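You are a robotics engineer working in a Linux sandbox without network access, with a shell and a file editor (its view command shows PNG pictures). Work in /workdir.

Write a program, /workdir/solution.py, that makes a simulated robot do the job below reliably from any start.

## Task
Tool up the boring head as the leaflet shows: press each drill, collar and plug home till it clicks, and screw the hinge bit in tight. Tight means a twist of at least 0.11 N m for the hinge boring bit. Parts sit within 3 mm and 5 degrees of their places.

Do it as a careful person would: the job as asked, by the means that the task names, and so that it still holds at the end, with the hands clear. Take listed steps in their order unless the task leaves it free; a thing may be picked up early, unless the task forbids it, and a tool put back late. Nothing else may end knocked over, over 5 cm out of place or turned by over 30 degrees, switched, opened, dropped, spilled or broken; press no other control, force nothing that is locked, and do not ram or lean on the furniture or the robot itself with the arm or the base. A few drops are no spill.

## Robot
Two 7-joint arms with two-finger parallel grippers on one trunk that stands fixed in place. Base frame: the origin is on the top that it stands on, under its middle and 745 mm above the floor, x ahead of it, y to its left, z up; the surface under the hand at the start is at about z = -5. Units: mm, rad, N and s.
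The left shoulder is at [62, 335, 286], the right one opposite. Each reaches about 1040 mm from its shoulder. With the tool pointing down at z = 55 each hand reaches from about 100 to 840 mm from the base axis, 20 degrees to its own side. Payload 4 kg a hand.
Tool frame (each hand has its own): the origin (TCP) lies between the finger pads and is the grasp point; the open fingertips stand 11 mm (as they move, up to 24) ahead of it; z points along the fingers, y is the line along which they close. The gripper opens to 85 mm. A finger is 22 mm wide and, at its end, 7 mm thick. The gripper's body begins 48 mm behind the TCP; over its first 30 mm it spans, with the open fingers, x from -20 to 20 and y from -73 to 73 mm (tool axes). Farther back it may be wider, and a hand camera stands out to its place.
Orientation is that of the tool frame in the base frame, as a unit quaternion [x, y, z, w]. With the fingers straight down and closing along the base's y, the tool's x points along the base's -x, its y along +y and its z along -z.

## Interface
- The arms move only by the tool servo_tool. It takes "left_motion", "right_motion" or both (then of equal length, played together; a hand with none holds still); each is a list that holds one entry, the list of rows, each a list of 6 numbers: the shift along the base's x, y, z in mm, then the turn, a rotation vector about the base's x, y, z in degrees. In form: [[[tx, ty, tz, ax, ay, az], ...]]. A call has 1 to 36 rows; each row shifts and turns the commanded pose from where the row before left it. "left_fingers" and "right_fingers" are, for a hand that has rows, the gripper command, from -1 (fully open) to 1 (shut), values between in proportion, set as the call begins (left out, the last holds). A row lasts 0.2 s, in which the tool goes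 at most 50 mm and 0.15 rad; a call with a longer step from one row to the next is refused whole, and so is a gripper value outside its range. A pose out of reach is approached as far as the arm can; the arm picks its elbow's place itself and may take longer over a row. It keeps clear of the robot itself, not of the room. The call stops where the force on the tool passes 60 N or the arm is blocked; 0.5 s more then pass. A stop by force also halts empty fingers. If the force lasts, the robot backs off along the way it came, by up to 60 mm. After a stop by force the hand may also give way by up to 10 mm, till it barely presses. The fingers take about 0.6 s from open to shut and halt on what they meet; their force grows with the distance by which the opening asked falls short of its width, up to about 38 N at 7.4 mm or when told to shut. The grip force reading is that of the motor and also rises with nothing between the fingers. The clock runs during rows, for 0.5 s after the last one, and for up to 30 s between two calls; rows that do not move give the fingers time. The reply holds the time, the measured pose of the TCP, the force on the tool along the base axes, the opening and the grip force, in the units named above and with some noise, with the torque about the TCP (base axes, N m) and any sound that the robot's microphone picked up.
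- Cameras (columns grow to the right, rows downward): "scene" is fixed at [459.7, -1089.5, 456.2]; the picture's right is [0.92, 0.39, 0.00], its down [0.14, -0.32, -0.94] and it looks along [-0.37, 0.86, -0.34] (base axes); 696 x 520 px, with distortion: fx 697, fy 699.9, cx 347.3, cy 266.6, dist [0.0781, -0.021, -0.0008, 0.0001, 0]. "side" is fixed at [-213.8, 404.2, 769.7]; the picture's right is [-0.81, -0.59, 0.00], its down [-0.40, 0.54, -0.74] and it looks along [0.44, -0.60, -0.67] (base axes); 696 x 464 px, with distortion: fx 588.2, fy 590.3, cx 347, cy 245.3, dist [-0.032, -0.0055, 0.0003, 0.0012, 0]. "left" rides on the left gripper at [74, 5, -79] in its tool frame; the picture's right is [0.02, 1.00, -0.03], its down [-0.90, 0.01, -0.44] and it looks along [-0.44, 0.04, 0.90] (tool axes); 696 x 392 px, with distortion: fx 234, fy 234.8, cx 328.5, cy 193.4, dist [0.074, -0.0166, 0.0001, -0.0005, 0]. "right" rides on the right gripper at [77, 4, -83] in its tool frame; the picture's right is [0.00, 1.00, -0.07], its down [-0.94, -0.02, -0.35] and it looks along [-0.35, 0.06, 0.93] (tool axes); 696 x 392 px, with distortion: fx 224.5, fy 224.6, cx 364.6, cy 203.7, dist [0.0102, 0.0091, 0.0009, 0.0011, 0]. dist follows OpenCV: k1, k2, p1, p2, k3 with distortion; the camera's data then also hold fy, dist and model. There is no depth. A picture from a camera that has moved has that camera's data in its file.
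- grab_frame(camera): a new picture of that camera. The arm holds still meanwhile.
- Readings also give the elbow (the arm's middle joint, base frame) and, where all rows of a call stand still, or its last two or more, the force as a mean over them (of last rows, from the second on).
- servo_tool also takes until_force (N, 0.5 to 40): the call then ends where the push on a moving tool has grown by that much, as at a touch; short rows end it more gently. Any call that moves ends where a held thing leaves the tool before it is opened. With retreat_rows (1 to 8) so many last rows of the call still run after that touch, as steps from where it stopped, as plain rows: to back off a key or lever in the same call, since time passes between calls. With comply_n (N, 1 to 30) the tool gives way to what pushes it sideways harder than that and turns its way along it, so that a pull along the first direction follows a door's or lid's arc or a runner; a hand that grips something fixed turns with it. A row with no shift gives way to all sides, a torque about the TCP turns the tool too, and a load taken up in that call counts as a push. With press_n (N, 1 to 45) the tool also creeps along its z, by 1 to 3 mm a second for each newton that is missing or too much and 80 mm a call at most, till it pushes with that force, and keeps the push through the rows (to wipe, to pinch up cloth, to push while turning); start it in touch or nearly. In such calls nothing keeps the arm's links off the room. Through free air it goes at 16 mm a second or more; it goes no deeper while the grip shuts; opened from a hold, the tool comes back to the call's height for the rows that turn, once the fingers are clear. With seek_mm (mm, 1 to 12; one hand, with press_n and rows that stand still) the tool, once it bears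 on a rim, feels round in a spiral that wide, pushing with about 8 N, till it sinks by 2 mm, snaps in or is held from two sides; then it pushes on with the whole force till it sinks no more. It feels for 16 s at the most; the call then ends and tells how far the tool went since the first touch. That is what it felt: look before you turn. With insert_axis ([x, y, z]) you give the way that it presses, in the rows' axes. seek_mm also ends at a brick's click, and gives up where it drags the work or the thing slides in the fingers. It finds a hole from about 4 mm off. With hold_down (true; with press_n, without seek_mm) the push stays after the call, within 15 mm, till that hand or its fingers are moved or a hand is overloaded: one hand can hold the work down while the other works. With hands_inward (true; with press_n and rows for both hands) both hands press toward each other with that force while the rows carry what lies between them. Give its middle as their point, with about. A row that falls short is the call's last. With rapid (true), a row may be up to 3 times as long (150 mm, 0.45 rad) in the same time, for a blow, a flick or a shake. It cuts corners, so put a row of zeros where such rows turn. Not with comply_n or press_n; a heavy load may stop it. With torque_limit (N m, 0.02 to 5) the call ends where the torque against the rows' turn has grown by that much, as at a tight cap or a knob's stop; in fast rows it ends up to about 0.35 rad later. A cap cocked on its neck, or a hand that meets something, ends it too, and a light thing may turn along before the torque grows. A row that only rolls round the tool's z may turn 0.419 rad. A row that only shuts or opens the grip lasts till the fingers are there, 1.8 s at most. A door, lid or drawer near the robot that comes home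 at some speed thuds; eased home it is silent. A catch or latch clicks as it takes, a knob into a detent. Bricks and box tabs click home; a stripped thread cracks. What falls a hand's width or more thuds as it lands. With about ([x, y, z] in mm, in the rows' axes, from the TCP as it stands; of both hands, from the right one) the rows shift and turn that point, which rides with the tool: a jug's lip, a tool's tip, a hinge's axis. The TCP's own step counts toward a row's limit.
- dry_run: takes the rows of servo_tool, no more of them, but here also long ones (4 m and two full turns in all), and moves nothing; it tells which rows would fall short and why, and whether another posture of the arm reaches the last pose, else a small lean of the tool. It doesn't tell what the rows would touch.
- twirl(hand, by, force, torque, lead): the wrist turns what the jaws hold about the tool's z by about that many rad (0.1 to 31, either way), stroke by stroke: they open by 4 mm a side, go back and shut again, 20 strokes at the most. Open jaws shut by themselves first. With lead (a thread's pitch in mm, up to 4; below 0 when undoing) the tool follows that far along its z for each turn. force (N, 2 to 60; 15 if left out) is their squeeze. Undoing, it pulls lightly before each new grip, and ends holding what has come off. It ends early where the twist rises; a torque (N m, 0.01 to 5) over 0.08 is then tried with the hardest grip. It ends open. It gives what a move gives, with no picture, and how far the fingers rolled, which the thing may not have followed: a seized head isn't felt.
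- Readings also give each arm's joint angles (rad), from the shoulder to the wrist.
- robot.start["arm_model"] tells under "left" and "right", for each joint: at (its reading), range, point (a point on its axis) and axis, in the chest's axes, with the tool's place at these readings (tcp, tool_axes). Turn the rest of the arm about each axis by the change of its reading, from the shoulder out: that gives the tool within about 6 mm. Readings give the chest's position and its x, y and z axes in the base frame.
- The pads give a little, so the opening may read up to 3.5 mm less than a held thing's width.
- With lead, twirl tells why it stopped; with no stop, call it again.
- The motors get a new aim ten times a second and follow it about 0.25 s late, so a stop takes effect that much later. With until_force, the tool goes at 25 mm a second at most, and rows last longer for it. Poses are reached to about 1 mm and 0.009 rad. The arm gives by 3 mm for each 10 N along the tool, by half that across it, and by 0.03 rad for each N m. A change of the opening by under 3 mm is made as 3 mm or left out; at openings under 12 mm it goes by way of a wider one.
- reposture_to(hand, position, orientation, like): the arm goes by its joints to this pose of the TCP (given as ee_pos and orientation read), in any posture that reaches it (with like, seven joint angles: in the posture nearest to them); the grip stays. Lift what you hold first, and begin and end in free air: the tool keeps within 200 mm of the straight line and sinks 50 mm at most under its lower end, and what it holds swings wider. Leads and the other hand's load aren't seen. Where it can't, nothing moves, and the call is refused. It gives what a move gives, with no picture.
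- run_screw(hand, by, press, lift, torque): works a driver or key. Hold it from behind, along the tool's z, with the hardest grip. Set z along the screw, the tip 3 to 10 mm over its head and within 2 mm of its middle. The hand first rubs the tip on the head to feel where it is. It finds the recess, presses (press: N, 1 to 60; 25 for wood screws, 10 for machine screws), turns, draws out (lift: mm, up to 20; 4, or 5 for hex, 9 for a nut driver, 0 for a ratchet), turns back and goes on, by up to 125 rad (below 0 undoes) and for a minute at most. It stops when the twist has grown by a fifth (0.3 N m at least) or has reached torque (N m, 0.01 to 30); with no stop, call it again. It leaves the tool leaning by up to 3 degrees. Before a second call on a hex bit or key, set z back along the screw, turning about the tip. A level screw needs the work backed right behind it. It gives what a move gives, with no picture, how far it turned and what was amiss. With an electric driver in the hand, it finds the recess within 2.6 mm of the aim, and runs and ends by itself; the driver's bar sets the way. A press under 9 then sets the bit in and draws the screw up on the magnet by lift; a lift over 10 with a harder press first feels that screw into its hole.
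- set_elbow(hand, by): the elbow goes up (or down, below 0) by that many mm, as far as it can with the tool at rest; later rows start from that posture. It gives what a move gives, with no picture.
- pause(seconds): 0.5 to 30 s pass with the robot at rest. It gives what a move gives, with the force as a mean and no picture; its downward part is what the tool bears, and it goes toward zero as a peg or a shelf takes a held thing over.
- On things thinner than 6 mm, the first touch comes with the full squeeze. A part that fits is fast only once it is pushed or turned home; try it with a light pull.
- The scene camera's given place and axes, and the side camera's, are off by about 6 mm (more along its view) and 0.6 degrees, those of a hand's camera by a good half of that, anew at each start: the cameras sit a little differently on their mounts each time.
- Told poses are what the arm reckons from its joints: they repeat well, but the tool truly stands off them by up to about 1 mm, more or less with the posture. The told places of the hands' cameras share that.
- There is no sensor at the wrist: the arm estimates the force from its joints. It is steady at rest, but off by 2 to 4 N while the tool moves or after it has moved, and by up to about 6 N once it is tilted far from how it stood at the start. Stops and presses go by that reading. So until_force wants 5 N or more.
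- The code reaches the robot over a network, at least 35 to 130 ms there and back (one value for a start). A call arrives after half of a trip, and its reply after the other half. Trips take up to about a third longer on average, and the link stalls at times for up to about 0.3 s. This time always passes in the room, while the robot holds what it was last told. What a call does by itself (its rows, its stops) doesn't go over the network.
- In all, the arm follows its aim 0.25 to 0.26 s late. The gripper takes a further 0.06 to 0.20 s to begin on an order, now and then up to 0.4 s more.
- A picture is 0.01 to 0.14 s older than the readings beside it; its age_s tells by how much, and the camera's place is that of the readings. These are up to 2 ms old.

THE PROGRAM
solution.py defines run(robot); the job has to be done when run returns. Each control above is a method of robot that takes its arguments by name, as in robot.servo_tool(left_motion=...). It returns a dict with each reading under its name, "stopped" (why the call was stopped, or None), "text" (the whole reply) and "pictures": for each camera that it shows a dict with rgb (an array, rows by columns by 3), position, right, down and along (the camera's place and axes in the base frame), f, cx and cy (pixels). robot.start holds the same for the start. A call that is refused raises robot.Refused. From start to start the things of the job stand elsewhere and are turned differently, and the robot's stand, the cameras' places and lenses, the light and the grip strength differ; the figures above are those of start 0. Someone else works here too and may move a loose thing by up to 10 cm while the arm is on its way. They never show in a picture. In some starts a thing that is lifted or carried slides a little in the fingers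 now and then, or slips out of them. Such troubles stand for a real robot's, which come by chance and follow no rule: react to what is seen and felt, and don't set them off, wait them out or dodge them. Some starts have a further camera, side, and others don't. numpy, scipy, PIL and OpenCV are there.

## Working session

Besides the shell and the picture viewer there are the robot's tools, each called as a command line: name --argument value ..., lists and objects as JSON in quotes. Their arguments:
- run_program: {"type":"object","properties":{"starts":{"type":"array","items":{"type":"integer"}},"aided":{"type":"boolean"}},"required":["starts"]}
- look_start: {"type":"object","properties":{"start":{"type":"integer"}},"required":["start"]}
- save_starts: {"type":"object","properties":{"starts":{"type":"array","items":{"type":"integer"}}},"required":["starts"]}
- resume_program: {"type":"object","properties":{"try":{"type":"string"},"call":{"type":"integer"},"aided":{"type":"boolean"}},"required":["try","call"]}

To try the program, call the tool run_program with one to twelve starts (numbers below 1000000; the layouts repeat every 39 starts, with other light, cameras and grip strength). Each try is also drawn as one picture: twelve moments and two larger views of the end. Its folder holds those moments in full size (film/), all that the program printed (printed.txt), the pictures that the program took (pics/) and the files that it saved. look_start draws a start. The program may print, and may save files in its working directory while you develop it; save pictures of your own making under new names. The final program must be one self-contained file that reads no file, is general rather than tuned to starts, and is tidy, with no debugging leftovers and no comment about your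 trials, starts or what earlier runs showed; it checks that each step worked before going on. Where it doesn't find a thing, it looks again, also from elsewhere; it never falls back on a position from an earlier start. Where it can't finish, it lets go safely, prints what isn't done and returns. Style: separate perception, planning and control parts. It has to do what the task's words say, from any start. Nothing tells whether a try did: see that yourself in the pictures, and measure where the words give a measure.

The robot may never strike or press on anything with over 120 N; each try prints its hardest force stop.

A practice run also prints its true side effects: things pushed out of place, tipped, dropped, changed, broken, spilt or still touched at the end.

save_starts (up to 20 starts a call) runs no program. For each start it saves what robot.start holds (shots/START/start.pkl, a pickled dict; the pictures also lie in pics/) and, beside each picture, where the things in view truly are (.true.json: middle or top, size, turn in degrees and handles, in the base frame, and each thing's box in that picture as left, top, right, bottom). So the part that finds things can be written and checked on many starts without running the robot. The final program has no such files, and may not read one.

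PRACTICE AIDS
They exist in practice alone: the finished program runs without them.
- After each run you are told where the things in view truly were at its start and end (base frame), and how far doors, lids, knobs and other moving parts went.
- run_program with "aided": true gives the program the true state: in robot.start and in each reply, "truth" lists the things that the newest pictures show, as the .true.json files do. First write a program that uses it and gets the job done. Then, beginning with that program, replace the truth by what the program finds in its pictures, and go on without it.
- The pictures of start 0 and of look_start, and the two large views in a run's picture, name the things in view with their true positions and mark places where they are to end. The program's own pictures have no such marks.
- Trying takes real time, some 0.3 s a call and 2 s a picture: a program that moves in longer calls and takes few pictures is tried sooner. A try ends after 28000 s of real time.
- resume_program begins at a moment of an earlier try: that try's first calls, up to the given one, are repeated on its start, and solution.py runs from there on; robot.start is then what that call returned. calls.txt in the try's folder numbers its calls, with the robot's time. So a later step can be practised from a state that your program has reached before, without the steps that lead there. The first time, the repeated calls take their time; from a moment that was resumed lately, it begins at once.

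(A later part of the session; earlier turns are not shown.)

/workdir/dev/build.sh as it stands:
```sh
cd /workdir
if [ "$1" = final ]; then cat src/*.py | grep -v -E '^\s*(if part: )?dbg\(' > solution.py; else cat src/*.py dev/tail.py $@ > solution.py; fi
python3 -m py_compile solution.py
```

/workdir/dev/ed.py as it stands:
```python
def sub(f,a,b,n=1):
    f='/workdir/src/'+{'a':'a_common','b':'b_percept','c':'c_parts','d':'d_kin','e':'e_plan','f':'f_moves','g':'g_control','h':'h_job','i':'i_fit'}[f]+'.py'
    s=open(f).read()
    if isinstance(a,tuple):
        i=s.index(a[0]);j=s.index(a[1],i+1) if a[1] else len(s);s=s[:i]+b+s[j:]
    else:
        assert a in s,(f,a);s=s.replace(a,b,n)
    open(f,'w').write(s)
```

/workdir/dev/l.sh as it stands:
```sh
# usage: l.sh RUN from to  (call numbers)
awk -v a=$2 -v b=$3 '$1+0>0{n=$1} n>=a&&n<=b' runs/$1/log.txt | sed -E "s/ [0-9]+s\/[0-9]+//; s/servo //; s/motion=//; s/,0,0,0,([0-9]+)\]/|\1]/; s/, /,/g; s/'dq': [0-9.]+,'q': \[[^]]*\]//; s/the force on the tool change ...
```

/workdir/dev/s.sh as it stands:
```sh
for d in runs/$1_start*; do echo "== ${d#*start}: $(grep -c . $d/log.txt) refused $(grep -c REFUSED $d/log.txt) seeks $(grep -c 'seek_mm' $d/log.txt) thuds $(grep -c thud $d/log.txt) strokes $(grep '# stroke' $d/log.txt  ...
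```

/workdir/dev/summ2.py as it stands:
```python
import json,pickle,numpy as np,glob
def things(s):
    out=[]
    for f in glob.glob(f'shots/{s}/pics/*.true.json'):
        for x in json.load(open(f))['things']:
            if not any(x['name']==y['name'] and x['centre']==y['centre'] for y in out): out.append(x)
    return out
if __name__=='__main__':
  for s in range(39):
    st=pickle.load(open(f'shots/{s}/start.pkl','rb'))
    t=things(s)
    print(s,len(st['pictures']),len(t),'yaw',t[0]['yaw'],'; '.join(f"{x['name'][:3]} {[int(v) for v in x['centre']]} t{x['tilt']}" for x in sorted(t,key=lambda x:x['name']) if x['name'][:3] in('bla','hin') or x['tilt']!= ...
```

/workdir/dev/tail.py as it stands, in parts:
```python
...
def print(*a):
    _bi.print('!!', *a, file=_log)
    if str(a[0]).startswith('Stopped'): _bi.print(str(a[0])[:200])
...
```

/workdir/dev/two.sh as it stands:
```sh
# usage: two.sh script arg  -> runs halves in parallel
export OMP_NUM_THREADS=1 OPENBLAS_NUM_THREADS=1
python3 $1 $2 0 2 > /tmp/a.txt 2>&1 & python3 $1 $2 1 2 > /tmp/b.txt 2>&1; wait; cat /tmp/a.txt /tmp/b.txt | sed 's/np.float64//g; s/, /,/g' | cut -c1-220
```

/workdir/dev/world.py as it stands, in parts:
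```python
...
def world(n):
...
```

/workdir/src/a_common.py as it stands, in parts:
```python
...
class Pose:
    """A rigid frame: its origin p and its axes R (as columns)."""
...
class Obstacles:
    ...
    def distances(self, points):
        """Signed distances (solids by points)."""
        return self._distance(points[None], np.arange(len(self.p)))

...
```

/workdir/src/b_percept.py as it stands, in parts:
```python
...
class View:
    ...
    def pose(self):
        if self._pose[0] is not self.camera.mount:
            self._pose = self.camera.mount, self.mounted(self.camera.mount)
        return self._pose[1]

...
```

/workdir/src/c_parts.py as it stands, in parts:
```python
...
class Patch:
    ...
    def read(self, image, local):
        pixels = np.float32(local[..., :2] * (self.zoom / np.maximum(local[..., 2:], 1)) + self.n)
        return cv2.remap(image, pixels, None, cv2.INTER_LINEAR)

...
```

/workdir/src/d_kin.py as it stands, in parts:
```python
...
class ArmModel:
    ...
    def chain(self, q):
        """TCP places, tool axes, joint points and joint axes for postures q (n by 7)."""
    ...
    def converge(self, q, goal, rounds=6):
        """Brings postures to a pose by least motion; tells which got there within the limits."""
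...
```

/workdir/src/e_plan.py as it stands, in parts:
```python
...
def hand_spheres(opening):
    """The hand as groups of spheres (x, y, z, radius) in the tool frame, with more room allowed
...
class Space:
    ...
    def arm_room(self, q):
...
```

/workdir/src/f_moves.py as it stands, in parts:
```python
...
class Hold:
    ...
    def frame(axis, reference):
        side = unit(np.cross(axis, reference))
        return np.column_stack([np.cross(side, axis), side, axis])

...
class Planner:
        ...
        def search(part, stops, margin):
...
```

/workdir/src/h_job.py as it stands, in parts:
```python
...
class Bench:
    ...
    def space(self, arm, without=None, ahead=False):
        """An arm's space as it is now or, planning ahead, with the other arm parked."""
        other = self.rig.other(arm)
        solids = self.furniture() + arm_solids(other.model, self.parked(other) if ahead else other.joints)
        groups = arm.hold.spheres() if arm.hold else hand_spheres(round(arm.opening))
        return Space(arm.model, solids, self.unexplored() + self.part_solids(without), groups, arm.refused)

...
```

run_program --starts '[224,225,226,228,229,230,231,233,199,205,241,252]'

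```text
start 224: the program ran to its end; ended at 1123 s after 643 calls; force stops 0; side effects: none; picture: runs/034_start224/film.png
truly, at the start (base frame, mm): thin black drill middle [250.0, -488.0, 39.0], turned -91.0 degrees; thin orange drill middle [199.0, 163.0, 39.0], turned -91.0 degrees; thin black drill middle [261.0, 162.0, 39.0], turned -91.0 degrees; thin orange drill middle [187.0, -539.0, 39.0], turned -91.0 degrees; thin black drill middle [198.0, 58.0, 39.0], turned -91.0 degrees; thick black drill middle [260.0, 110.0, 39.0], turned -91.0 degrees; thick orange drill middle [186.0, -592.0, 39.0], turned -91.0 degrees; countersink collar middle [225.0, -536.0, 28.0], turned -146.0 degrees; countersink collar middle [245.0, -580.0, 28.0], turned -89.0 degrees; blanking plug middle [185.0, -28.0, 13.0], turned 179.0 degrees; blanking plug middle [140.0, -550.0, 3.0], turned -124.0 degrees; hinge boring bit middle [128.0, -2.0, 6.0], turned -137.0 degrees; boring head leaflet middle [532.0, -131.0, 132.0], turned -82.0 degrees
truly, at the end (base frame, mm): thin black drill middle [219.0, -192.0, 103.0], turned -31.0 degrees; thin orange drill middle [220.0, -161.0, 103.0], turned -46.0 degrees; thin black drill middle [218.0, -253.0, 103.0], turned -136.0 degrees; thin orange drill middle [219.0, -222.0, 103.0], turned -31.0 degrees; thin black drill middle [220.0, -130.0, 103.0], turned -76.0 degrees; thick black drill middle [221.0, -69.0, 103.0], turned -90.0 degrees; thick orange drill middle [218.0, -284.0, 103.0], turned -61.0 degrees; countersink collar middle [221.0, -69.0, 112.0], turned -146.0 degrees; countersink collar middle [218.0, -284.0, 112.0], turned -54.0 degrees; blanking plug middle [221.0, -100.0, 83.0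], turned -77.0 degrees; blanking plug middle [217.0, -315.0, 83.0], turned 174.0 degrees; hinge boring bit middle [216.0, -364.0, 97.0], turned 42.0 degrees

start 225: the program ran to its end; ended at 990 s after 514 calls; force stops 0; side effects: none; picture: runs/034_start225/film.png
truly, at the start (base frame, mm): thin black drill middle [301.0, -525.0, 43.0], turned -78.0 degrees; thin orange drill middle [226.0, 123.0, 43.0], turned -78.0 degrees; thin black drill middle [176.0, 58.0, 43.0], turned -78.0 degrees; thin orange drill middle [154.0, 162.0, 43.0], turned -78.0 degrees; thin black drill middle [350.0, -461.0, 43.0], turned -78.0 degrees; thick black drill middle [214.0, 175.0, 43.0], turned -78.0 degrees; thick orange drill middle [312.0, -577.0, 43.0], turned -78.0 degrees; countersink collar middle [343.0, -501.0, 31.0], turned -156.0 degrees; countersink collar middle [333.0, -547.0, 31.0], turned -79.0 degrees; blanking plug middle [96.0, 149.0, 7.0], turned -13.0 degrees; blanking plug middle [206.0, -549.0, 7.0], turned 112.0 degrees; hinge boring bit middle [244.0, 16.0, 10.0], turned -124.0 degrees; boring head leaflet middle [461.0, -94.0, 141.0], turned -83.0 degrees
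truly, at the end (base frame, mm): thin black drill middle [266.0, -240.0, 107.0], turned -93.0 degrees; thin orange drill middle [247.0, -149.0, 107.0], turned -33.0 degrees; thin black drill middle [241.0, -119.0, 107.0], turned -63.0 degrees; thin orange drill middle [260.0, -210.0, 107.0], turned -78.0 degrees; thin black drill middle [254.0, -180.0, 107.0], turned -93.0 degrees; thick black drill middle [228.0, -59.0, 107.0], turned -153.0 degrees; thick orange drill middle [273.0, -270.0, 107.0], turned -48.0 degrees; countersink collar middle [228.0, -59.0, 116.0], turned -156.0 degrees; countersink collar middle [273.0, -270.0, 116.0], turned -98.0 degrees; blanking plug middle [234.0, -89.0, 87.0], turned -79.0 degrees; blanking plug middle [279.0, -300.0, 87.0], turned -78.0 degrees; hinge boring bit middle [290.0, -349.0, 101.0], turned 161.0 degrees

start 226: the program ran to its end; ended at 1048 s after 546 calls; force stops 0; side effects: none; picture: runs/034_start226/film.png
truly, at the start (base frame, mm): thin black drill middle [389.0, -474.0, 39.0], turned -79.0 degrees; thin orange drill middle [224.0, 46.0, 39.0], turned -79.0 degrees; thin black drill middle [276.0, 111.0, 39.0], turned -79.0 degrees; thin orange drill middle [204.0, 152.0, 39.0], turned -79.0 degrees; thin black drill middle [348.0, -592.0, 39.0], turned -79.0 degrees; thick black drill middle [338.0, -539.0, 39.0], turned -79.0 degrees; thick orange drill middle [265.0, 164.0, 39.0], turned -79.0 degrees; countersink collar middle [345.0, -484.0, 27.0], turned -33.0 degrees; countersink collar middle [392.0, -546.0, 27.0], turned 1.0 degrees; blanking plug middle [361.0, -147.0, 3.0], turned 118.0 degrees; blanking plug middle [447.0, -616.0, 3.0], turned -25.0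 degrees; hinge boring bit middle [337.0, 27.0, 6.0], turned 172.0 degrees; boring head leaflet middle [582.0, -50.0, 129.0], turned -84.0 degrees
truly, at the end (base frame, mm): thin black drill middle [297.0, -192.0, 104.0], turned -49.0 degrees; thin orange drill middle [292.0, -161.0, 104.0], turned -94.0 degrees; thin black drill middle [286.0, -130.0, 104.0], turned -79.0 degrees; thin orange drill middle [303.0, -223.0, 104.0], turned -64.0 degrees; thin black drill middle [309.0, -253.0, 104.0], turned -64.0 degrees; thick black drill middle [274.0, -69.0, 104.0], turned -49.0 degrees; thick orange drill middle [315.0, -284.0, 104.0], turned -94.0 degrees; countersink collar middle [274.0, -69.0, 114.0], turned -7.0 degrees; countersink collar middle [315.0, -284.0, 114.0], turned 1.0 degrees; blanking plug middle [280.0, -100.0, 84.0], turned 116.0 degrees; blanking plug middle [321.0, -315.0, 84.0], turned -108.0 degrees; hinge boring bit middle [331.0, -365.0, 98.0], turned -75.0 degrees

start 228: the program ran to its end; ended at 922 s after 525 calls; force stops 0; side effects: none; picture: runs/034_start228/film.png
truly, at the start (base frame, mm): thin black drill middle [286.0, -550.0, 40.0], turned -85.0 degrees; thin orange drill middle [282.0, 207.0, 40.0], turned -85.0 degrees; thin black drill middle [338.0, -440.0, 40.0], turned -85.0 degrees; thin orange drill middle [286.0, 155.0, 40.0], turned -85.0 degrees; thin black drill middle [230.0, 98.0, 40.0], turned -85.0 degrees; thick black drill middle [282.0, -498.0, 40.0], turned -85.0 degrees; thick orange drill middle [221.0, 202.0, 40.0], turned -85.0 degrees; countersink collar middle [290.0, -450.0, 29.0], turned 34.0 degrees; countersink collar middle [329.0, -537.0, 29.0],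 turned -23.0 degrees; blanking plug middle [259.0, 58.0, 5.0], turned 155.0 degrees; blanking plug middle [260.0, -630.0, 5.0], turned -165.0 degrees; hinge boring bit middle [385.0, 24.0, 8.0], turned 63.0 degrees; boring head leaflet middle [562.0, -183.0, 127.0], turned -83.0 degrees
truly, at the end (base frame, mm): thin black drill middle [282.0, -209.0, 103.0], turned -70.0 degrees; thin orange drill middle [280.0, -179.0, 103.0], turned -70.0 degrees; thin black drill middle [277.0, -149.0, 103.0], turned -70.0 degrees; thin orange drill middle [274.0, -118.0, 103.0], turned -70.0 degrees; thin black drill middle [272.0, -88.0, 103.0], turned -115.0 degrees; thick black drill middle [267.0, -27.0, 103.0], turned -85.0 degrees; thick orange drill middle [285.0, -240.0, 103.0], turned -100.0 degrees; countersink collar middle [267.0, -27.0, 113.0], turned 63.0 degrees; countersink collar middle [285.0, -240.0, 113.0], turned -23.0 degrees; blanking plug middle [269.0, -58.0, 84.0], turned 51.0 degrees; blanking plug middle [287.0, -270.0, 84.0], turned 125.0 degrees; hinge boring bit middle [292.0, -319.0, 98.0], turned -136.0 degrees

start 229: the program ran to its end; ended at 1060 s after 586 calls; force stops 0; side effects: none; picture: runs/034_start229/film.png
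truly, at the start (base frame, mm): thin black drill middle [457.0, -412.0, 37.0], turned -52.0 degrees; thin orange drill middle [20.0, 137.0, 37.0], turned -52.0 degrees; thin black drill middle [100.0, 134.0, 37.0], turned -52.0 degrees; thin orange drill middle [472.0, -334.0, 37.0], turned -52.0 degrees; thin black drill middle [68.0, 175.0, 37.0], turned -52.0 degrees; thick black drill middle [85.0, 56.0, 37.0], turned -52.0 degrees; thick orange drill middle [489.0, -453.0, 37.0], turned -52.0 degrees; countersink collar middle [513.0, -381.0, 26.0], turned -58.0 degrees; countersink collar middle [515.0, -427.0, 26.0], turned -65.0 degrees; blanking plug middle [228.0, 16.0, 2.0], turned 39.0 degrees; blanking plug middle [331.0, -366.0, 2.0], turned -143.0 degrees; hinge boring bit middle [265.0, 81.0, 5.0], turned 65.0 degrees; boring head leaflet middle [594.0, -31.0, 130.0], turned -60.0 degrees
truly, at the end (base frame, mm): thin black drill middle [260.0, -124.0, 100.0], turned -37.0 degrees; thin orange drill middle [242.0, -101.0, 100.0], turned -37.0 degrees; thin black drill middle [223.0, -77.0, 100.0], turned -51.0 degrees; thin orange drill middle [279.0, -148.0, 100.0], turned -37.0 degrees; thin black drill middle [298.0, -172.0, 100.0], turned -82.0 degrees; thick black drill middle [185.0, -30.0, 100.0], turned -52.0 degrees; thick orange drill middle [317.0, -195.0, 100.0], turned -22.0 degrees; countersink collar middle [185.0, -30.0, 109.0], turned -29.0 degrees; countersink collar middle [317.0, -195.0, 109.0], turned -17.0 degrees; blanking plug middle [204.0, -53.0, 81.0], turned 144.0 degrees; blanking plug middle [336.0, -219.0, 81.0], turned -97.0 degrees; hinge boring bit middle [366.0, -258.0, 94.0], turned 119.0 degrees

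start 230: the program ran to its end; ended at 1124 s after 637 calls; force stops 0; side effects: none; picture: runs/034_start230/film.png
truly, at the start (base frame, mm): thin black drill middle [344.0, -530.0, 44.0], turned -82.0 degrees; thin orange drill middle [352.0, -580.0, 44.0], turned -82.0 degrees; thin black drill middle [396.0, -470.0, 44.0], turned -82.0 degrees; thin orange drill middle [308.0, 122.0, 44.0], turned -82.0 degrees; thin black drill middle [241.0, 164.0, 44.0], turned -82.0 degrees; thick black drill middle [256.0, 63.0, 44.0], turned -82.0 degrees; thick orange drill middle [300.0, 173.0, 44.0], turned -82.0 degrees; countersink collar middle [393.0, -520.0, 32.0], turned -71.0 degrees; countersink collar middle [397.0, -571.0, 32.0], turned -97.0 degrees; blanking plug middle [230.0, -172.0, 9.0], turned 40.0 degrees; blanking plug middle [249.0, -267.0, 9.0], turned -110.0 degrees; hinge boring bit middle [194.0, 107.0, 11.0], turned -177.0 degrees; boring head leaflet middle [635.0, -228.0, 142.0], turned -91.0 degrees
truly, at the end (base frame, mm): thin black drill middle [326.0, -241.0, 105.0], turned -66.0 degrees; thin orange drill middle [322.0, -212.0, 105.0], turned -67.0 degrees; thin black drill middle [318.0, -183.0, 105.0], turned -36.0 degrees; thin orange drill middle [313.0, -153.0, 105.0], turned -67.0 degrees; thin black drill middle [309.0, -124.0, 105.0], turned -67.0 degrees; thick black drill middle [300.0, -65.0, 105.0], turned -82.0 degrees; thick orange drill middle [331.0, -271.0, 105.0], turned -81.0 degrees; countersink collar middle [300.0, -65.0, 115.0], turned -74.0 degrees; countersink collar middle [331.0, -271.0, 115.0], turned -98.0 degrees; blanking plug middle [305.0, -94.0, 87.0], turned 84.0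 degrees; blanking plug middle [335.0, -300.0, 87.0], turned -88.0 degrees; hinge boring bit middle [342.0, -348.0, 100.0], turned 67.0 degrees

start 231: the program ran to its end; ended at 1309 s after 685 calls; force stops 0; side effects: none; picture: runs/034_start231/film.png
truly, at the start (base frame, mm): thin black drill middle [151.0, 118.0, 45.0], turned -56.0 degrees; thin orange drill middle [70.0, 129.0, 45.0], turned -56.0 degrees; thin black drill middle [122.0, 163.0, 45.0], turned -56.0 degrees; thin orange drill middle [481.0, -379.0, 45.0], turned -56.0 degrees; thin black drill middle [488.0, -503.0, 45.0], turned -56.0 degrees; thick black drill middle [458.0, -458.0, 45.0], turned -56.0 degrees; thick orange drill middle [129.0, 39.0, 45.0], turned -56.0 degrees; countersink collar middle [449.0, -410.0, 33.0], turned -158.0 degrees; countersink collar middle [491.0, -448.0, 33.0], turned -32.0 degrees; blanking plug middle [106.0, 238.0, 8.0], turned -154.0 degrees; blanking plug middle [413.0, -541.0, 8.0], turned -55.0 degrees; hinge boring bit middle [356.0, -10.0, 11.0], turned 100.0 degrees; boring head leaflet middle [639.0, -104.0, 128.0], turned -60.0 degrees
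truly, at the end (base frame, mm): thin black drill middle [253.0, -101.0, 109.0], turned -71.0 degrees; thin orange drill middle [271.0, -127.0, 109.0], turned -94.0 degrees; thin black drill middle [288.0, -153.0, 109.0], turned -71.0 degrees; thin orange drill middle [305.0, -179.0, 109.0], turned -42.0 degrees; thin black drill middle [322.0, -205.0, 109.0], turned -42.0 degrees; thick black drill middle [219.0, -49.0, 109.0], turned -101.0 degrees; thick orange drill middle [339.0, -231.0, 109.0], turned -80.0 degrees; countersink collar middle [219.0, -49.0, 119.0], turned 174.0 degrees; countersink collar middle [339.0, -231.0, 119.0], turned -31.0 degrees; blanking plug middle [236.0, -75.0, 90.0], turned -12.0 degrees; blanking plug middle [357.0, -257.0, 90.0], turned 62.0 degrees; hinge boring bit middle [385.0, -299.0, 103.0], turned -109.0 degrees

start 233: the program ran to its end; ended at 1012 s after 571 calls; force stops 0; side effects: none; picture: runs/034_start233/film.png
truly, at the start (base frame, mm): thin black drill middle [330.0, -540.0, 45.0], turned -81.0 degrees; thin orange drill middle [284.0, 165.0, 45.0], turned -81.0 degrees; thin black drill middle [384.0, -478.0, 45.0], turned -81.0 degrees; thin orange drill middle [339.0, -593.0, 45.0], turned -81.0 degrees; thin black drill middle [222.0, 155.0, 45.0], turned -81.0 degrees; thick black drill middle [239.0, 49.0, 45.0], turned -81.0 degrees; thick orange drill middle [292.0, 112.0, 45.0], turned -81.0 degrees; countersink collar middle [371.0, -535.0, 34.0], turned -64.0 degrees; countersink collar middle [393.0, -576.0, 34.0], turned -90.0 degrees; blanking plug middle [223.0, 216.0, 9.0], turned -9.0 degrees; blanking plug middle [221.0, -354.0, 9.0], turned -35.0 degrees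; hinge boring bit middle [379.0, 103.0, 12.0], turned 105.0 degrees; boring head leaflet middle [606.0, -289.0, 131.0], turned -91.0 degrees
truly, at the end (base frame, mm): thin black drill middle [312.0, -254.0, 110.0], turned -36.0 degrees; thin orange drill middle [298.0, -161.0, 110.0], turned -66.0 degrees; thin black drill middle [303.0, -192.0, 110.0], turned -66.0 degrees; thin orange drill middle [308.0, -223.0, 110.0], turned -66.0 degrees; thin black drill middle [293.0, -130.0, 110.0], turned -66.0 degrees; thick black drill middle [283.0, -68.0, 110.0], turned -81.0 degrees; thick orange drill middle [317.0, -285.0, 110.0], turned -81.0 degrees; countersink collar middle [283.0, -68.0, 120.0], turned -28.0 degrees; countersink collar middle [317.0, -285.0, 120.0], turned -90.0 degrees; blanking plug middle [322.0, -316.0, 91.0], turned 145.0 degrees; blanking plug middle [288.0, -99.0, 91.0], turned -110.0 degrees; hinge boring bit middle [330.0, -366.0, 104.0], turned -160.0 degrees

start 199: the program ran to its end; ended at 1140 s after 594 calls; force stops 0; side effects: none; picture: runs/034_start199/film.png
truly, at the start (base frame, mm): thin black drill middle [434.0, -396.0, 40.0], turned -53.0 degrees; thin orange drill middle [402.0, -352.0, 40.0], turned -53.0 degrees; thin black drill middle [-20.0, 213.0, 40.0], turned -53.0 degrees; thin orange drill middle [31.0, 252.0, 40.0], turned -53.0 degrees; thin black drill middle [420.0, -270.0, 40.0], turned -53.0 degrees; thick black drill middle [46.0, 125.0, 40.0], turned -53.0 degrees; thick orange drill middle [64.0, 208.0, 40.0], turned -53.0 degrees; countersink collar middle [449.0, -331.0, 28.0], turned -103.0 degrees; countersink collar middle [367.0, -298.0, 28.0],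 turned 116.0 degrees; blanking plug middle [8.0, 96.0, 3.0], turned -6.0 degrees; blanking plug middle [536.0, -382.0, 3.0], turned -132.0 degrees; hinge boring bit middle [-55.0, 247.0, 17.0], turned 106.0 degrees; boring head leaflet middle [380.0, 122.0, 121.0], turned -52.0 degrees
truly, at the end (base frame, mm): thin black drill middle [253.0, -107.0, 106.0], turned -38.0 degrees; thin orange drill middle [234.0, -81.0, 106.0], turned -38.0 degrees; thin black drill middle [177.0, -5.0, 106.0], turned -83.0 degrees; thin orange drill middle [196.0, -30.0, 106.0], turned 67.0 degrees; thin black drill middle [215.0, -56.0, 106.0], turned -53.0 degrees; thick black drill middle [138.0, 47.0, 106.0], turned -53.0 degrees; thick orange drill middle [272.0, -133.0, 106.0], turned -38.0 degrees; countersink collar middle [272.0, -133.0, 116.0], turned -120.0 degrees; countersink collar middle [138.0, 47.0, 116.0], turned 132.0 degrees; blanking plug middle [157.0, 21.0, 86.0], turned 156.0 degrees; blanking plug middle [291.0, -158.0, 86.0], turned -83.0 degrees; hinge boring bit middle [322.0, -200.0, 100.0], turned 94.0 degrees

start 205: the program ran to its end; ended at 1254 s after 680 calls; force stops 0; side effects: none; picture: runs/034_start205/film.png
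truly, at the start (base frame, mm): thin black drill middle [128.0, 50.0, 42.0], turned -77.0 degrees; thin orange drill middle [259.0, -531.0, 42.0], turned -77.0 degrees; thin black drill middle [165.0, 170.0, 42.0], turned -77.0 degrees; thin orange drill middle [104.0, 156.0, 42.0], turned -77.0 degrees; thin black drill middle [308.0, -464.0, 42.0], turned -77.0 degrees; thick black drill middle [177.0, 117.0, 42.0], turned -77.0 degrees; thick orange drill middle [271.0, -584.0, 42.0], turned -77.0 degrees; countersink collar middle [273.0, -488.0, 31.0], turned 89.0 degrees; countersink collar middle [316.0, -566.0, 31.0], turned -59.0 degrees; blanking plug middle [81.0, 6.0, 5.0], turned 120.0 degrees; blanking plug middle [150.0, -439.0, 5.0], turned 86.0 degrees; hinge boring bit middle [136.0, -233.0, 9.0], turned -69.0 degrees; boring head leaflet middle [517.0, -245.0, 134.0], turned -81.0 degrees
truly, at the end (base frame, mm): thin black drill middle [194.0, -123.0, 108.0], turned -62.0 degrees; thin orange drill middle [215.0, -216.0, 108.0], turned -33.0 degrees; thin black drill middle [222.0, -246.0, 108.0], turned 73.0 degrees; thin orange drill middle [201.0, -154.0, 108.0], turned -47.0 degrees; thin black drill middle [208.0, -185.0, 108.0], turned -33.0 degrees; thick black drill middle [180.0, -61.0, 108.0], turned -47.0 degrees; thick orange drill middle [229.0, -277.0, 108.0], turned 13.0 degrees; countersink collar middle [180.0, -61.0, 118.0], turned 101.0 degrees; countersink collar middle [229.0, -277.0, 118.0], turned -99.0 degrees; blanking plug middle [187.0, -92.0, 88.0], turned -47.0 degrees; blanking plug middle [236.0, -308.0, 88.0], turned 89.0 degrees; hinge boring bit middle [247.0, -358.0, 102.0], turned -179.0 degrees

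start 241: the program ran to its end; ended at 980 s after 545 calls; force stops 0; side effects: none; picture: runs/034_start241/film.png
truly, at the start (base frame, mm): thin black drill middle [321.0, -561.0, 40.0], turned -82.0 degrees; thin orange drill middle [235.0, 32.0, 40.0], turned -82.0 degrees; thin black drill middle [372.0, -502.0, 40.0], turned -82.0 degrees; thin orange drill middle [328.0, -612.0, 40.0], turned -82.0 degrees; thin black drill middle [221.0, 133.0, 40.0], turned -82.0 degrees; thick black drill middle [287.0, 91.0, 40.0], turned -82.0 degrees; thick orange drill middle [280.0, 141.0, 40.0], turned -82.0 degrees; countersink collar middle [360.0, -546.0, 29.0], turned -73.0 degrees; countersink collar middle [379.0, -599.0, 29.0], turned 97.0 degrees; blanking plug middle [404.0, -226.0, 5.0], turned 85.0 degrees; blanking plug middle [233.0, -387.0, 5.0], turned -79.0 degrees; hinge boring bit middle [258.0, 229.0, 8.0], turned 171.0 degrees; boring head leaflet middle [553.0, -181.0, 139.0], turned -81.0 degrees
truly, at the end (base frame, mm): thin black drill middle [304.0, -273.0, 101.0], turned -52.0 degrees; thin orange drill middle [291.0, -185.0, 101.0], turned -67.0 degrees; thin black drill middle [296.0, -214.0, 101.0], turned -52.0 degrees; thin orange drill middle [300.0, -243.0, 101.0], turned -52.0 degrees; thin black drill middle [287.0, -155.0, 101.0], turned -67.0 degrees; thick black drill middle [279.0, -96.0, 101.0], turned -81.0 degrees; thick orange drill middle [308.0, -302.0, 101.0], turned -82.0 degrees; countersink collar middle [279.0, -96.0, 111.0], turned -58.0 degrees; countersink collar middle [308.0, -302.0, 111.0], turned 89.0 degrees; blanking plug middle [283.0, -126.0, 83.0], turned 48.0 degrees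; blanking plug middle [313.0, -331.0, 83.0], turned 19.0 degrees; hinge boring bit middle [319.0, -379.0, 96.0], turned -144.0 degrees

start 252: the program ran to its end; ended at 1168 s after 635 calls; force stops 0; side effects: none; picture: runs/034_start252/film.png
truly, at the start (base frame, mm): thin black drill middle [263.0, 115.0, 41.0], turned -94.0 degrees; thin orange drill middle [208.0, -638.0, 41.0], turned -94.0 degrees; thin black drill middle [320.0, 58.0, 41.0], turned -94.0 degrees; thin orange drill middle [255.0, 10.0, 41.0], turned -94.0 degrees; thin black drill middle [324.0, 111.0, 41.0], turned -94.0 degrees; thick black drill middle [277.0, -538.0, 41.0], turned -94.0 degrees; thick orange drill middle [212.0, -586.0, 41.0], turned -94.0 degrees; countersink collar middle [255.0, -584.0, 30.0], turned -106.0 degrees; countersink collar middle [264.0, -643.0, 30.0], turned -97.0 degrees; blanking plug middle [155.0, -92.0, 5.0], turned 9.0 degrees; blanking plug middle [144.0, -492.0, 5.0], turned 76.0 degrees; hinge boring bit middle [191.0, -74.0, 9.0], turned -165.0 degrees; boring head leaflet middle [508.0, -232.0, 131.0], turned -84.0 degrees
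truly, at the end (base frame, mm): thin black drill middle [263.0, -241.0, 105.0], turned -79.0 degrees; thin orange drill middle [260.0, -271.0, 105.0], turned -136.0 degrees; thin black drill middle [267.0, -179.0, 105.0], turned -109.0 degrees; thin orange drill middle [265.0, -210.0, 105.0], turned -94.0 degrees; thin black drill middle [258.0, -302.0, 105.0], turned -139.0 degrees; thick black drill middle [271.0, -118.0, 105.0], turned -64.0 degrees; thick orange drill middle [256.0, -332.0, 105.0], turned -19.0 degrees; countersink collar middle [271.0, -118.0, 114.0], turned -75.0 degrees; countersink collar middle [256.0, -332.0, 114.0], turned -59.0 degrees; blanking plug middle [269.0, -149.0, 85.0], turned 136.0 degrees; blanking plug middle [254.0, -363.0, 85.0], turned -79.0 degrees; hinge boring bit middle [250.0, -412.0, 99.0], turned -21.0 degrees
```

```bash
cd /workdir && sh dev/s.sh 034 100 8; sh dev/build.sh final; cp solution.py dev/keep/final_034.py; rm -rf dev/keep/src_034; cp -r src dev/keep/src_034; for d in runs/034*; do echo -n "$(grep -c "'snap'" $d/log.txt)/$(grep -c "'pop'" $d/log.txt) "; done; echo; grep -l "hardest press\|leant" runs/034*/log.txt runs/031*/log.txt runs/02[67]*/log.txt
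```

```text
== 199: 724 refused 1 seeks 1 thuds 0 strokes 1.91 1.02 22.6 touch 6.50 
1 no clear way for the arm
1 the plug is not where it was
1 the hinge bit is not where it was
== 205: 799 refused 0 seeks 0 thuds 0 strokes 1.19 0.83 25.0 touch 7.42 
== 224: 770 refused 0 seeks 0 thuds 0 strokes 1.1 0.76 19.9 touch 5.17 
1 the plug is not where it was
== 225: 624 refused 0 seeks 2 thuds 0 strokes 2.7 0.32 18.4 touch 5.23 
== 226: 663 refused 0 seeks 1 thuds 0 strokes 2.34 1.63 26.6 touch 7.24 
== 228: 638 refused 0 seeks 0 thuds 0 strokes 0.68 0.77 22.7 touch 5.66 
1 the plug is not where it was
== 229: 703 refused 0 seeks 3 thuds 0 strokes 2.57 0.65 18.3 touch 4.74 
== 230: 765 refused 0 seeks 2 thuds 0 strokes 2.42 0.48 21.3 touch 5.19 
1 the plug is not where it was
== 231: 828 refused 2 seeks 0 thuds 1 strokes 0.71 0.42 25.8 touch 6.90 
1 the left arm stopped on its way: stopped (left hand): the held thing left the tool; the commanded
1 the plug is not where it was
1 the left arm stopped on its way: stopped (left hand): the held thing left the tool; the commanded
== 233: 686 refused 5 seeks 0 thuds 0 strokes 0.36 0.87 22.4 touch 6.23 
== 241: 657 refused 0 seeks 1 thuds 0 strokes 2.44 0.37 18.1 touch 4.89 
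1 the plug is not where it was
== 252: 771 refused 0 seeks 2 thuds 0 strokes 1.9 0.35 18.4 touch 4.93 
1 the plug slipped in the fingers
1 the collar is not where it was
11/0 11/0 11/0 11/0 11/0 11/0 11/0 11/0 11/0 11/0 11/0 11/0 
runs/026_start121/log.txt
runs/027_start164/log.txt
```

```bash
cd /workdir && for r in 026_start121 027_start164; do grep -m1 -B2 "hardest press\|leant" runs/$r/log.txt | cut -c1-380; grep -o "'hardest press[^:]*: '[^']*'" runs/$r/log.txt | uniq -c; done
```

```text
REFUSED reposture_to right {'position': [-13.38, -181.12, 786.66], 'like': [-0.06, 0.55, -2.27, 0.81, -0.5, 1.9, -1.67]} reposture_to was refused: it found no way there; nothing moved
144 258s/261 repos r  -> [-2.2, -249.0, 968.7] F [1.2, 0.5, -4.0] T -0.11 o 16.1 {'dq': 0.05, 'q': [-0.19, 0.4, -2.37, 0.21, -0.57, 1.82, -1.85]}
145 260s/263 repos r  -> [-54.3, -44.3, 794.8] F [2.7, 1.5, -3.4] T 0.26 o 16.1 {'the head leant on something, up to 14 N': '', 'dq': 0.01, 'q': [-0.47, 0.27, -2.13, 0.81, -0.61, 1.7, -1.94]}
   TEXT left joints allow a turn about the tool's z of: [5.236, -3.316] | the left tool went since the first touch: [0.4, -2.3, 0.0] | head pan, tilt: [-0.344, 1.014]
549 1052s/878 servo l motion=[0,0,-8.1,0,0,0,6] until_f=6 -> [174.3, 32.6, 79.2] F [3.2, 5.0, 2.0] T 0.56 o 33.2 {'stopped': 'the force on the tool changed by as much as was asked; the commanded p', 'head pan, tilt': [-0.344, 1.014]}
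550 1069s/891 servo l motion=[0,0,0,0,0,0,3] press_n=9 seek_mm=6 insert_=[0,0,-1] -> [176.0, 34.4, 78.9] F [-3.1, 3.9, 7.7] T 0.53 o 33.2 {'the left tool went since the first touch': [2.2, 2.0, -0.4], 'the left wrist leant on something, up to 4 N': '', 'head pan, tilt': [-0.344, 1.014]}
```

```bash
cd /workdir && sh dev/l.sh 027_start164 546 556 130; grep -E "^54[67] " runs/027_start164/log.txt | grep -o "'q'.*\]"; cat > /tmp/a.py <<'E'
import sys;sys.argv=sys.argv[:1]
exec(open('/workdir/dev/world.py').read())
b=world(8);a=b.rig.arms['left']
q=[np.array(eval(re.search(r"'q': (\[.*?\])",l).group(1))) for l in open('runs/027_start164/log.txt') if re.match(r'54\d .* repos l',l)][-1]
p=a.model.pose(q);q2,_=a.model.converge(q[None],Pose(np.array([176,34.4,78.9]),p.R));P,R,pts,_=a.model.chain(q2)
print(q,q2,'elbow',pts[0,3],'wrist',pts[0,5],'z',R[0,:,2],'x',R[0,:,0]);sp=b.space(a)
print('arm',sp.arm_room(q2))
for g in hand_spheres(34)[4:]:
    d=sp.large.distances(Pose(P[0],R[0]).world(g[:,:3]))-g[:,3];i,j=np.unravel_index(d.argmin(),d.shape);print(d.min().round(1),g[j],sp.large.p[i])
print(b.leaflet.frame.p)
E
python3 /tmp/a.py
```

```text
546 l [0,0,-31.1|8] until_f=8 -> [174.2,35.0,87.6] F [0.3,4.4,0.4] o 33.2 {head pan,tilt: [-0.344,1.014]}
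547 l [0,0,-16|10] until_f=6 -> [174.1,34.9,79.2] F [0.5,4.2,0.9] o 33.2 {stopped: touch,head pan,tilt: [-0.344,1.014]}
548 l [0,0,0|3] press_n=9 seek_mm=3 insert_=[0,0,-1] -> [174.6,32.6,79.2] F [2.3,4.8,6.6] o 33.2 {the left tool went since the fir
   TEXT left joints allow a turn about the tools z of: [5.236,-3.316] | the left tool went since the first touch: [0.4,-2.3,0.0] |
549 l [0,0,-8.1|6] until_f=6 -> [174.3,32.6,79.2] F [3.2,5.0,2.0] o 33.2 {stopped: touch,head pan,tilt: [-0.344,1.014]}
550 l [0,0,0|3] press_n=9 seek_mm=6 insert_=[0,0,-1] -> [176.0,34.4,78.9] F [-3.1,3.9,7.7] o 33.2 {the left tool went since the fi
   TEXT left joints allow a turn about the tools z of: [5.236,-3.316] | the left tool went since the first touch: [2.2,2.0,-0.4] |
551 l [0,0,-7.8|5] until_f=6 -> [177.6,33.9,78.9] F [0.5,4.1,-0.8] o 33.2 {stopped: touch,head pan,tilt: [-0.344,1.014]}
552 l [-1.5,0.7,39.3,0.1,-0.7,4.7,6] -> [176.8,34.6,118.0] F [1.6,3.7,-2.5] o 33.2 {head pan,tilt: [-0.344,1.014]}
!! the hinge bit did not go in
553 LOOK left view 85
# in hand hinge bit 0.26 0.26 [ 0.6   0.   -0.2  -1.11]
554 repos l  -> [204.7,41.7,127.2] F [0.2,2.5,-0.8] o 33.2 {head pan,tilt: [-0.344,1.014],}
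555 l [0,0,-40|10] until_f=8 -> [204.9,41.8,87.3] F [1.3,2.0,0.4] o 33.2 {head pan,tilt: [-0.344,1.014]}
556 l [0,0,-16|15] until_f=5 -> [204.5,41.7,79.4] F [1.3,1.8,0.3] o 33.2 {stopped: touch,head pan,tilt: [-0.344,1.014]}
# PUT False [-0.42 -0.11  0.34]
[ 0.61  0.77 -0.02  1.89 -0.61  1.27 -0.36] [[ 0.61  0.86 -0.02  1.89 -0.62  1.2  -0.31]] elbow [325.2  152.69 560.36] wrist [416.3   73.24 270.05] z [-0.78 -0.13 -0.62] x [ 0.61  0.1  -0.79]
arm [4.9]
71.7 [ 11.  20. -57.  10.] [186.58  91.98  10.94]
27.9 [  58.   32. -149.   24.] [ 440.31 -204.35  126.  ]
44.7 [ 83.  -7. -95.  23.] [186.58  91.98  10.94]
[ 369.02 -230.29    4.1 ]
```

```bash
cd /workdir && cat >> /tmp/a.py <<'E'
for nm,x in (('wrist',pts[0,5]),('mid',pts[0,5]+0.15*(pts[0,3]-pts[0,5])),('w+45',pts[0,5]+45*R[0,:,2]),('w+90',pts[0,5]+90*R[0,:,2])):
    d=sp.large.distances(x[None])[:,0];i=d.argsort()[:2];print(nm,d[i],sp.large.p[i].round().tolist())
print([ (t['centre'],t['size'],t['yaw']) for t in things(8) if 'leaf' in t['name']], a.model.hand)
E
python3 /tmp/a.py | tail -5; grep -n -A32 "^class Leaflet" src/b_percept.py | grep -A14 "def solids"; python3 - <<'E'
import re
for l in open('/workdir/runs/027_start164/printed.txt'): print(l[:120],end='')
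E
```

```text
wrist [ 66.9  137.78] [[440.0, -204.0, 126.0], [499.0, -183.0, 72.0]]
mid [ 99.59 183.78] [[440.0, -204.0, 126.0], [499.0, -183.0, 72.0]]
w+45 [ 74.01 117.96] [[440.0, -204.0, 126.0], [499.0, -183.0, 72.0]]
w+90 [ 85.63 102.68] [[440.0, -204.0, 126.0], [499.0, -183.0, 72.0]]
[([455.0, -199.0, 125.0], [400.0, 183.0, 253.0], -70.0)] 309.50000986117834
279-    def solids(self):
280-        w, h = 200 * self.scale + 4, 285 * self.scale + 4
281-        foot = Pose(self.frame.p, self.frame.R @ turn([-self.SLOPE, 0, 0]))
282-        return [Solid.box(self.frame, [-w, -2, -12], [w, h, 2.5]),
283-                Solid.box(foot, [-w, 0.3 * h, -8], [w, 0.66 * h, 0.5 * h])]
284-
285-
286-def find_leaflet(views, head):
287-    """Fits the sheet, with its dark drawings, to the views. None if it is not there."""
288-    pattern = np.full((405, 520), 0.45, np.float32)
289-    pattern[60:345, 60:460] = 1
290-    for left, right, low, high, dark in Leaflet.DRAWINGS:
291-        pattern[60 + low:60 + high, 260 + left:260 + right] = 1 - dark
292-    shades, masks = [], []
293-    for view in views:
```

```bash
cd /workdir && PYTHONPATH=dev python3 - <<'E'
from ed import sub
sub('e','''            good &= (self.arm_room(moved) > 4) & (np.abs(moved - q).max(axis=1) < 0.7)
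            effort = np.maximum(effort, self.effort(moved, near))
''','''            room = self.arm_room(moved)
            good &= (room > 4) & (np.abs(moved - q).max(axis=1) < 0.7)
            effort = np.maximum(effort, self.effort(moved, near) + np.maximum(20 - room, 0) / 5)
''')
E
sh dev/two.sh dev/paths.py 0-39 | grep -o "[0-9]* [0-9]*s \[[0-9,]*\] [a-z].*"; cat /tmp/a.txt /tmp/b.txt | grep -o "[0-9]*s \[" | wc -l; sh dev/build.sh final; grep -c "dbg\|open(" solution.py; cp solution.py dev/keep/final_035.py
```

```text
10 21s [36,3] e bit9:no clear way
39
0
```

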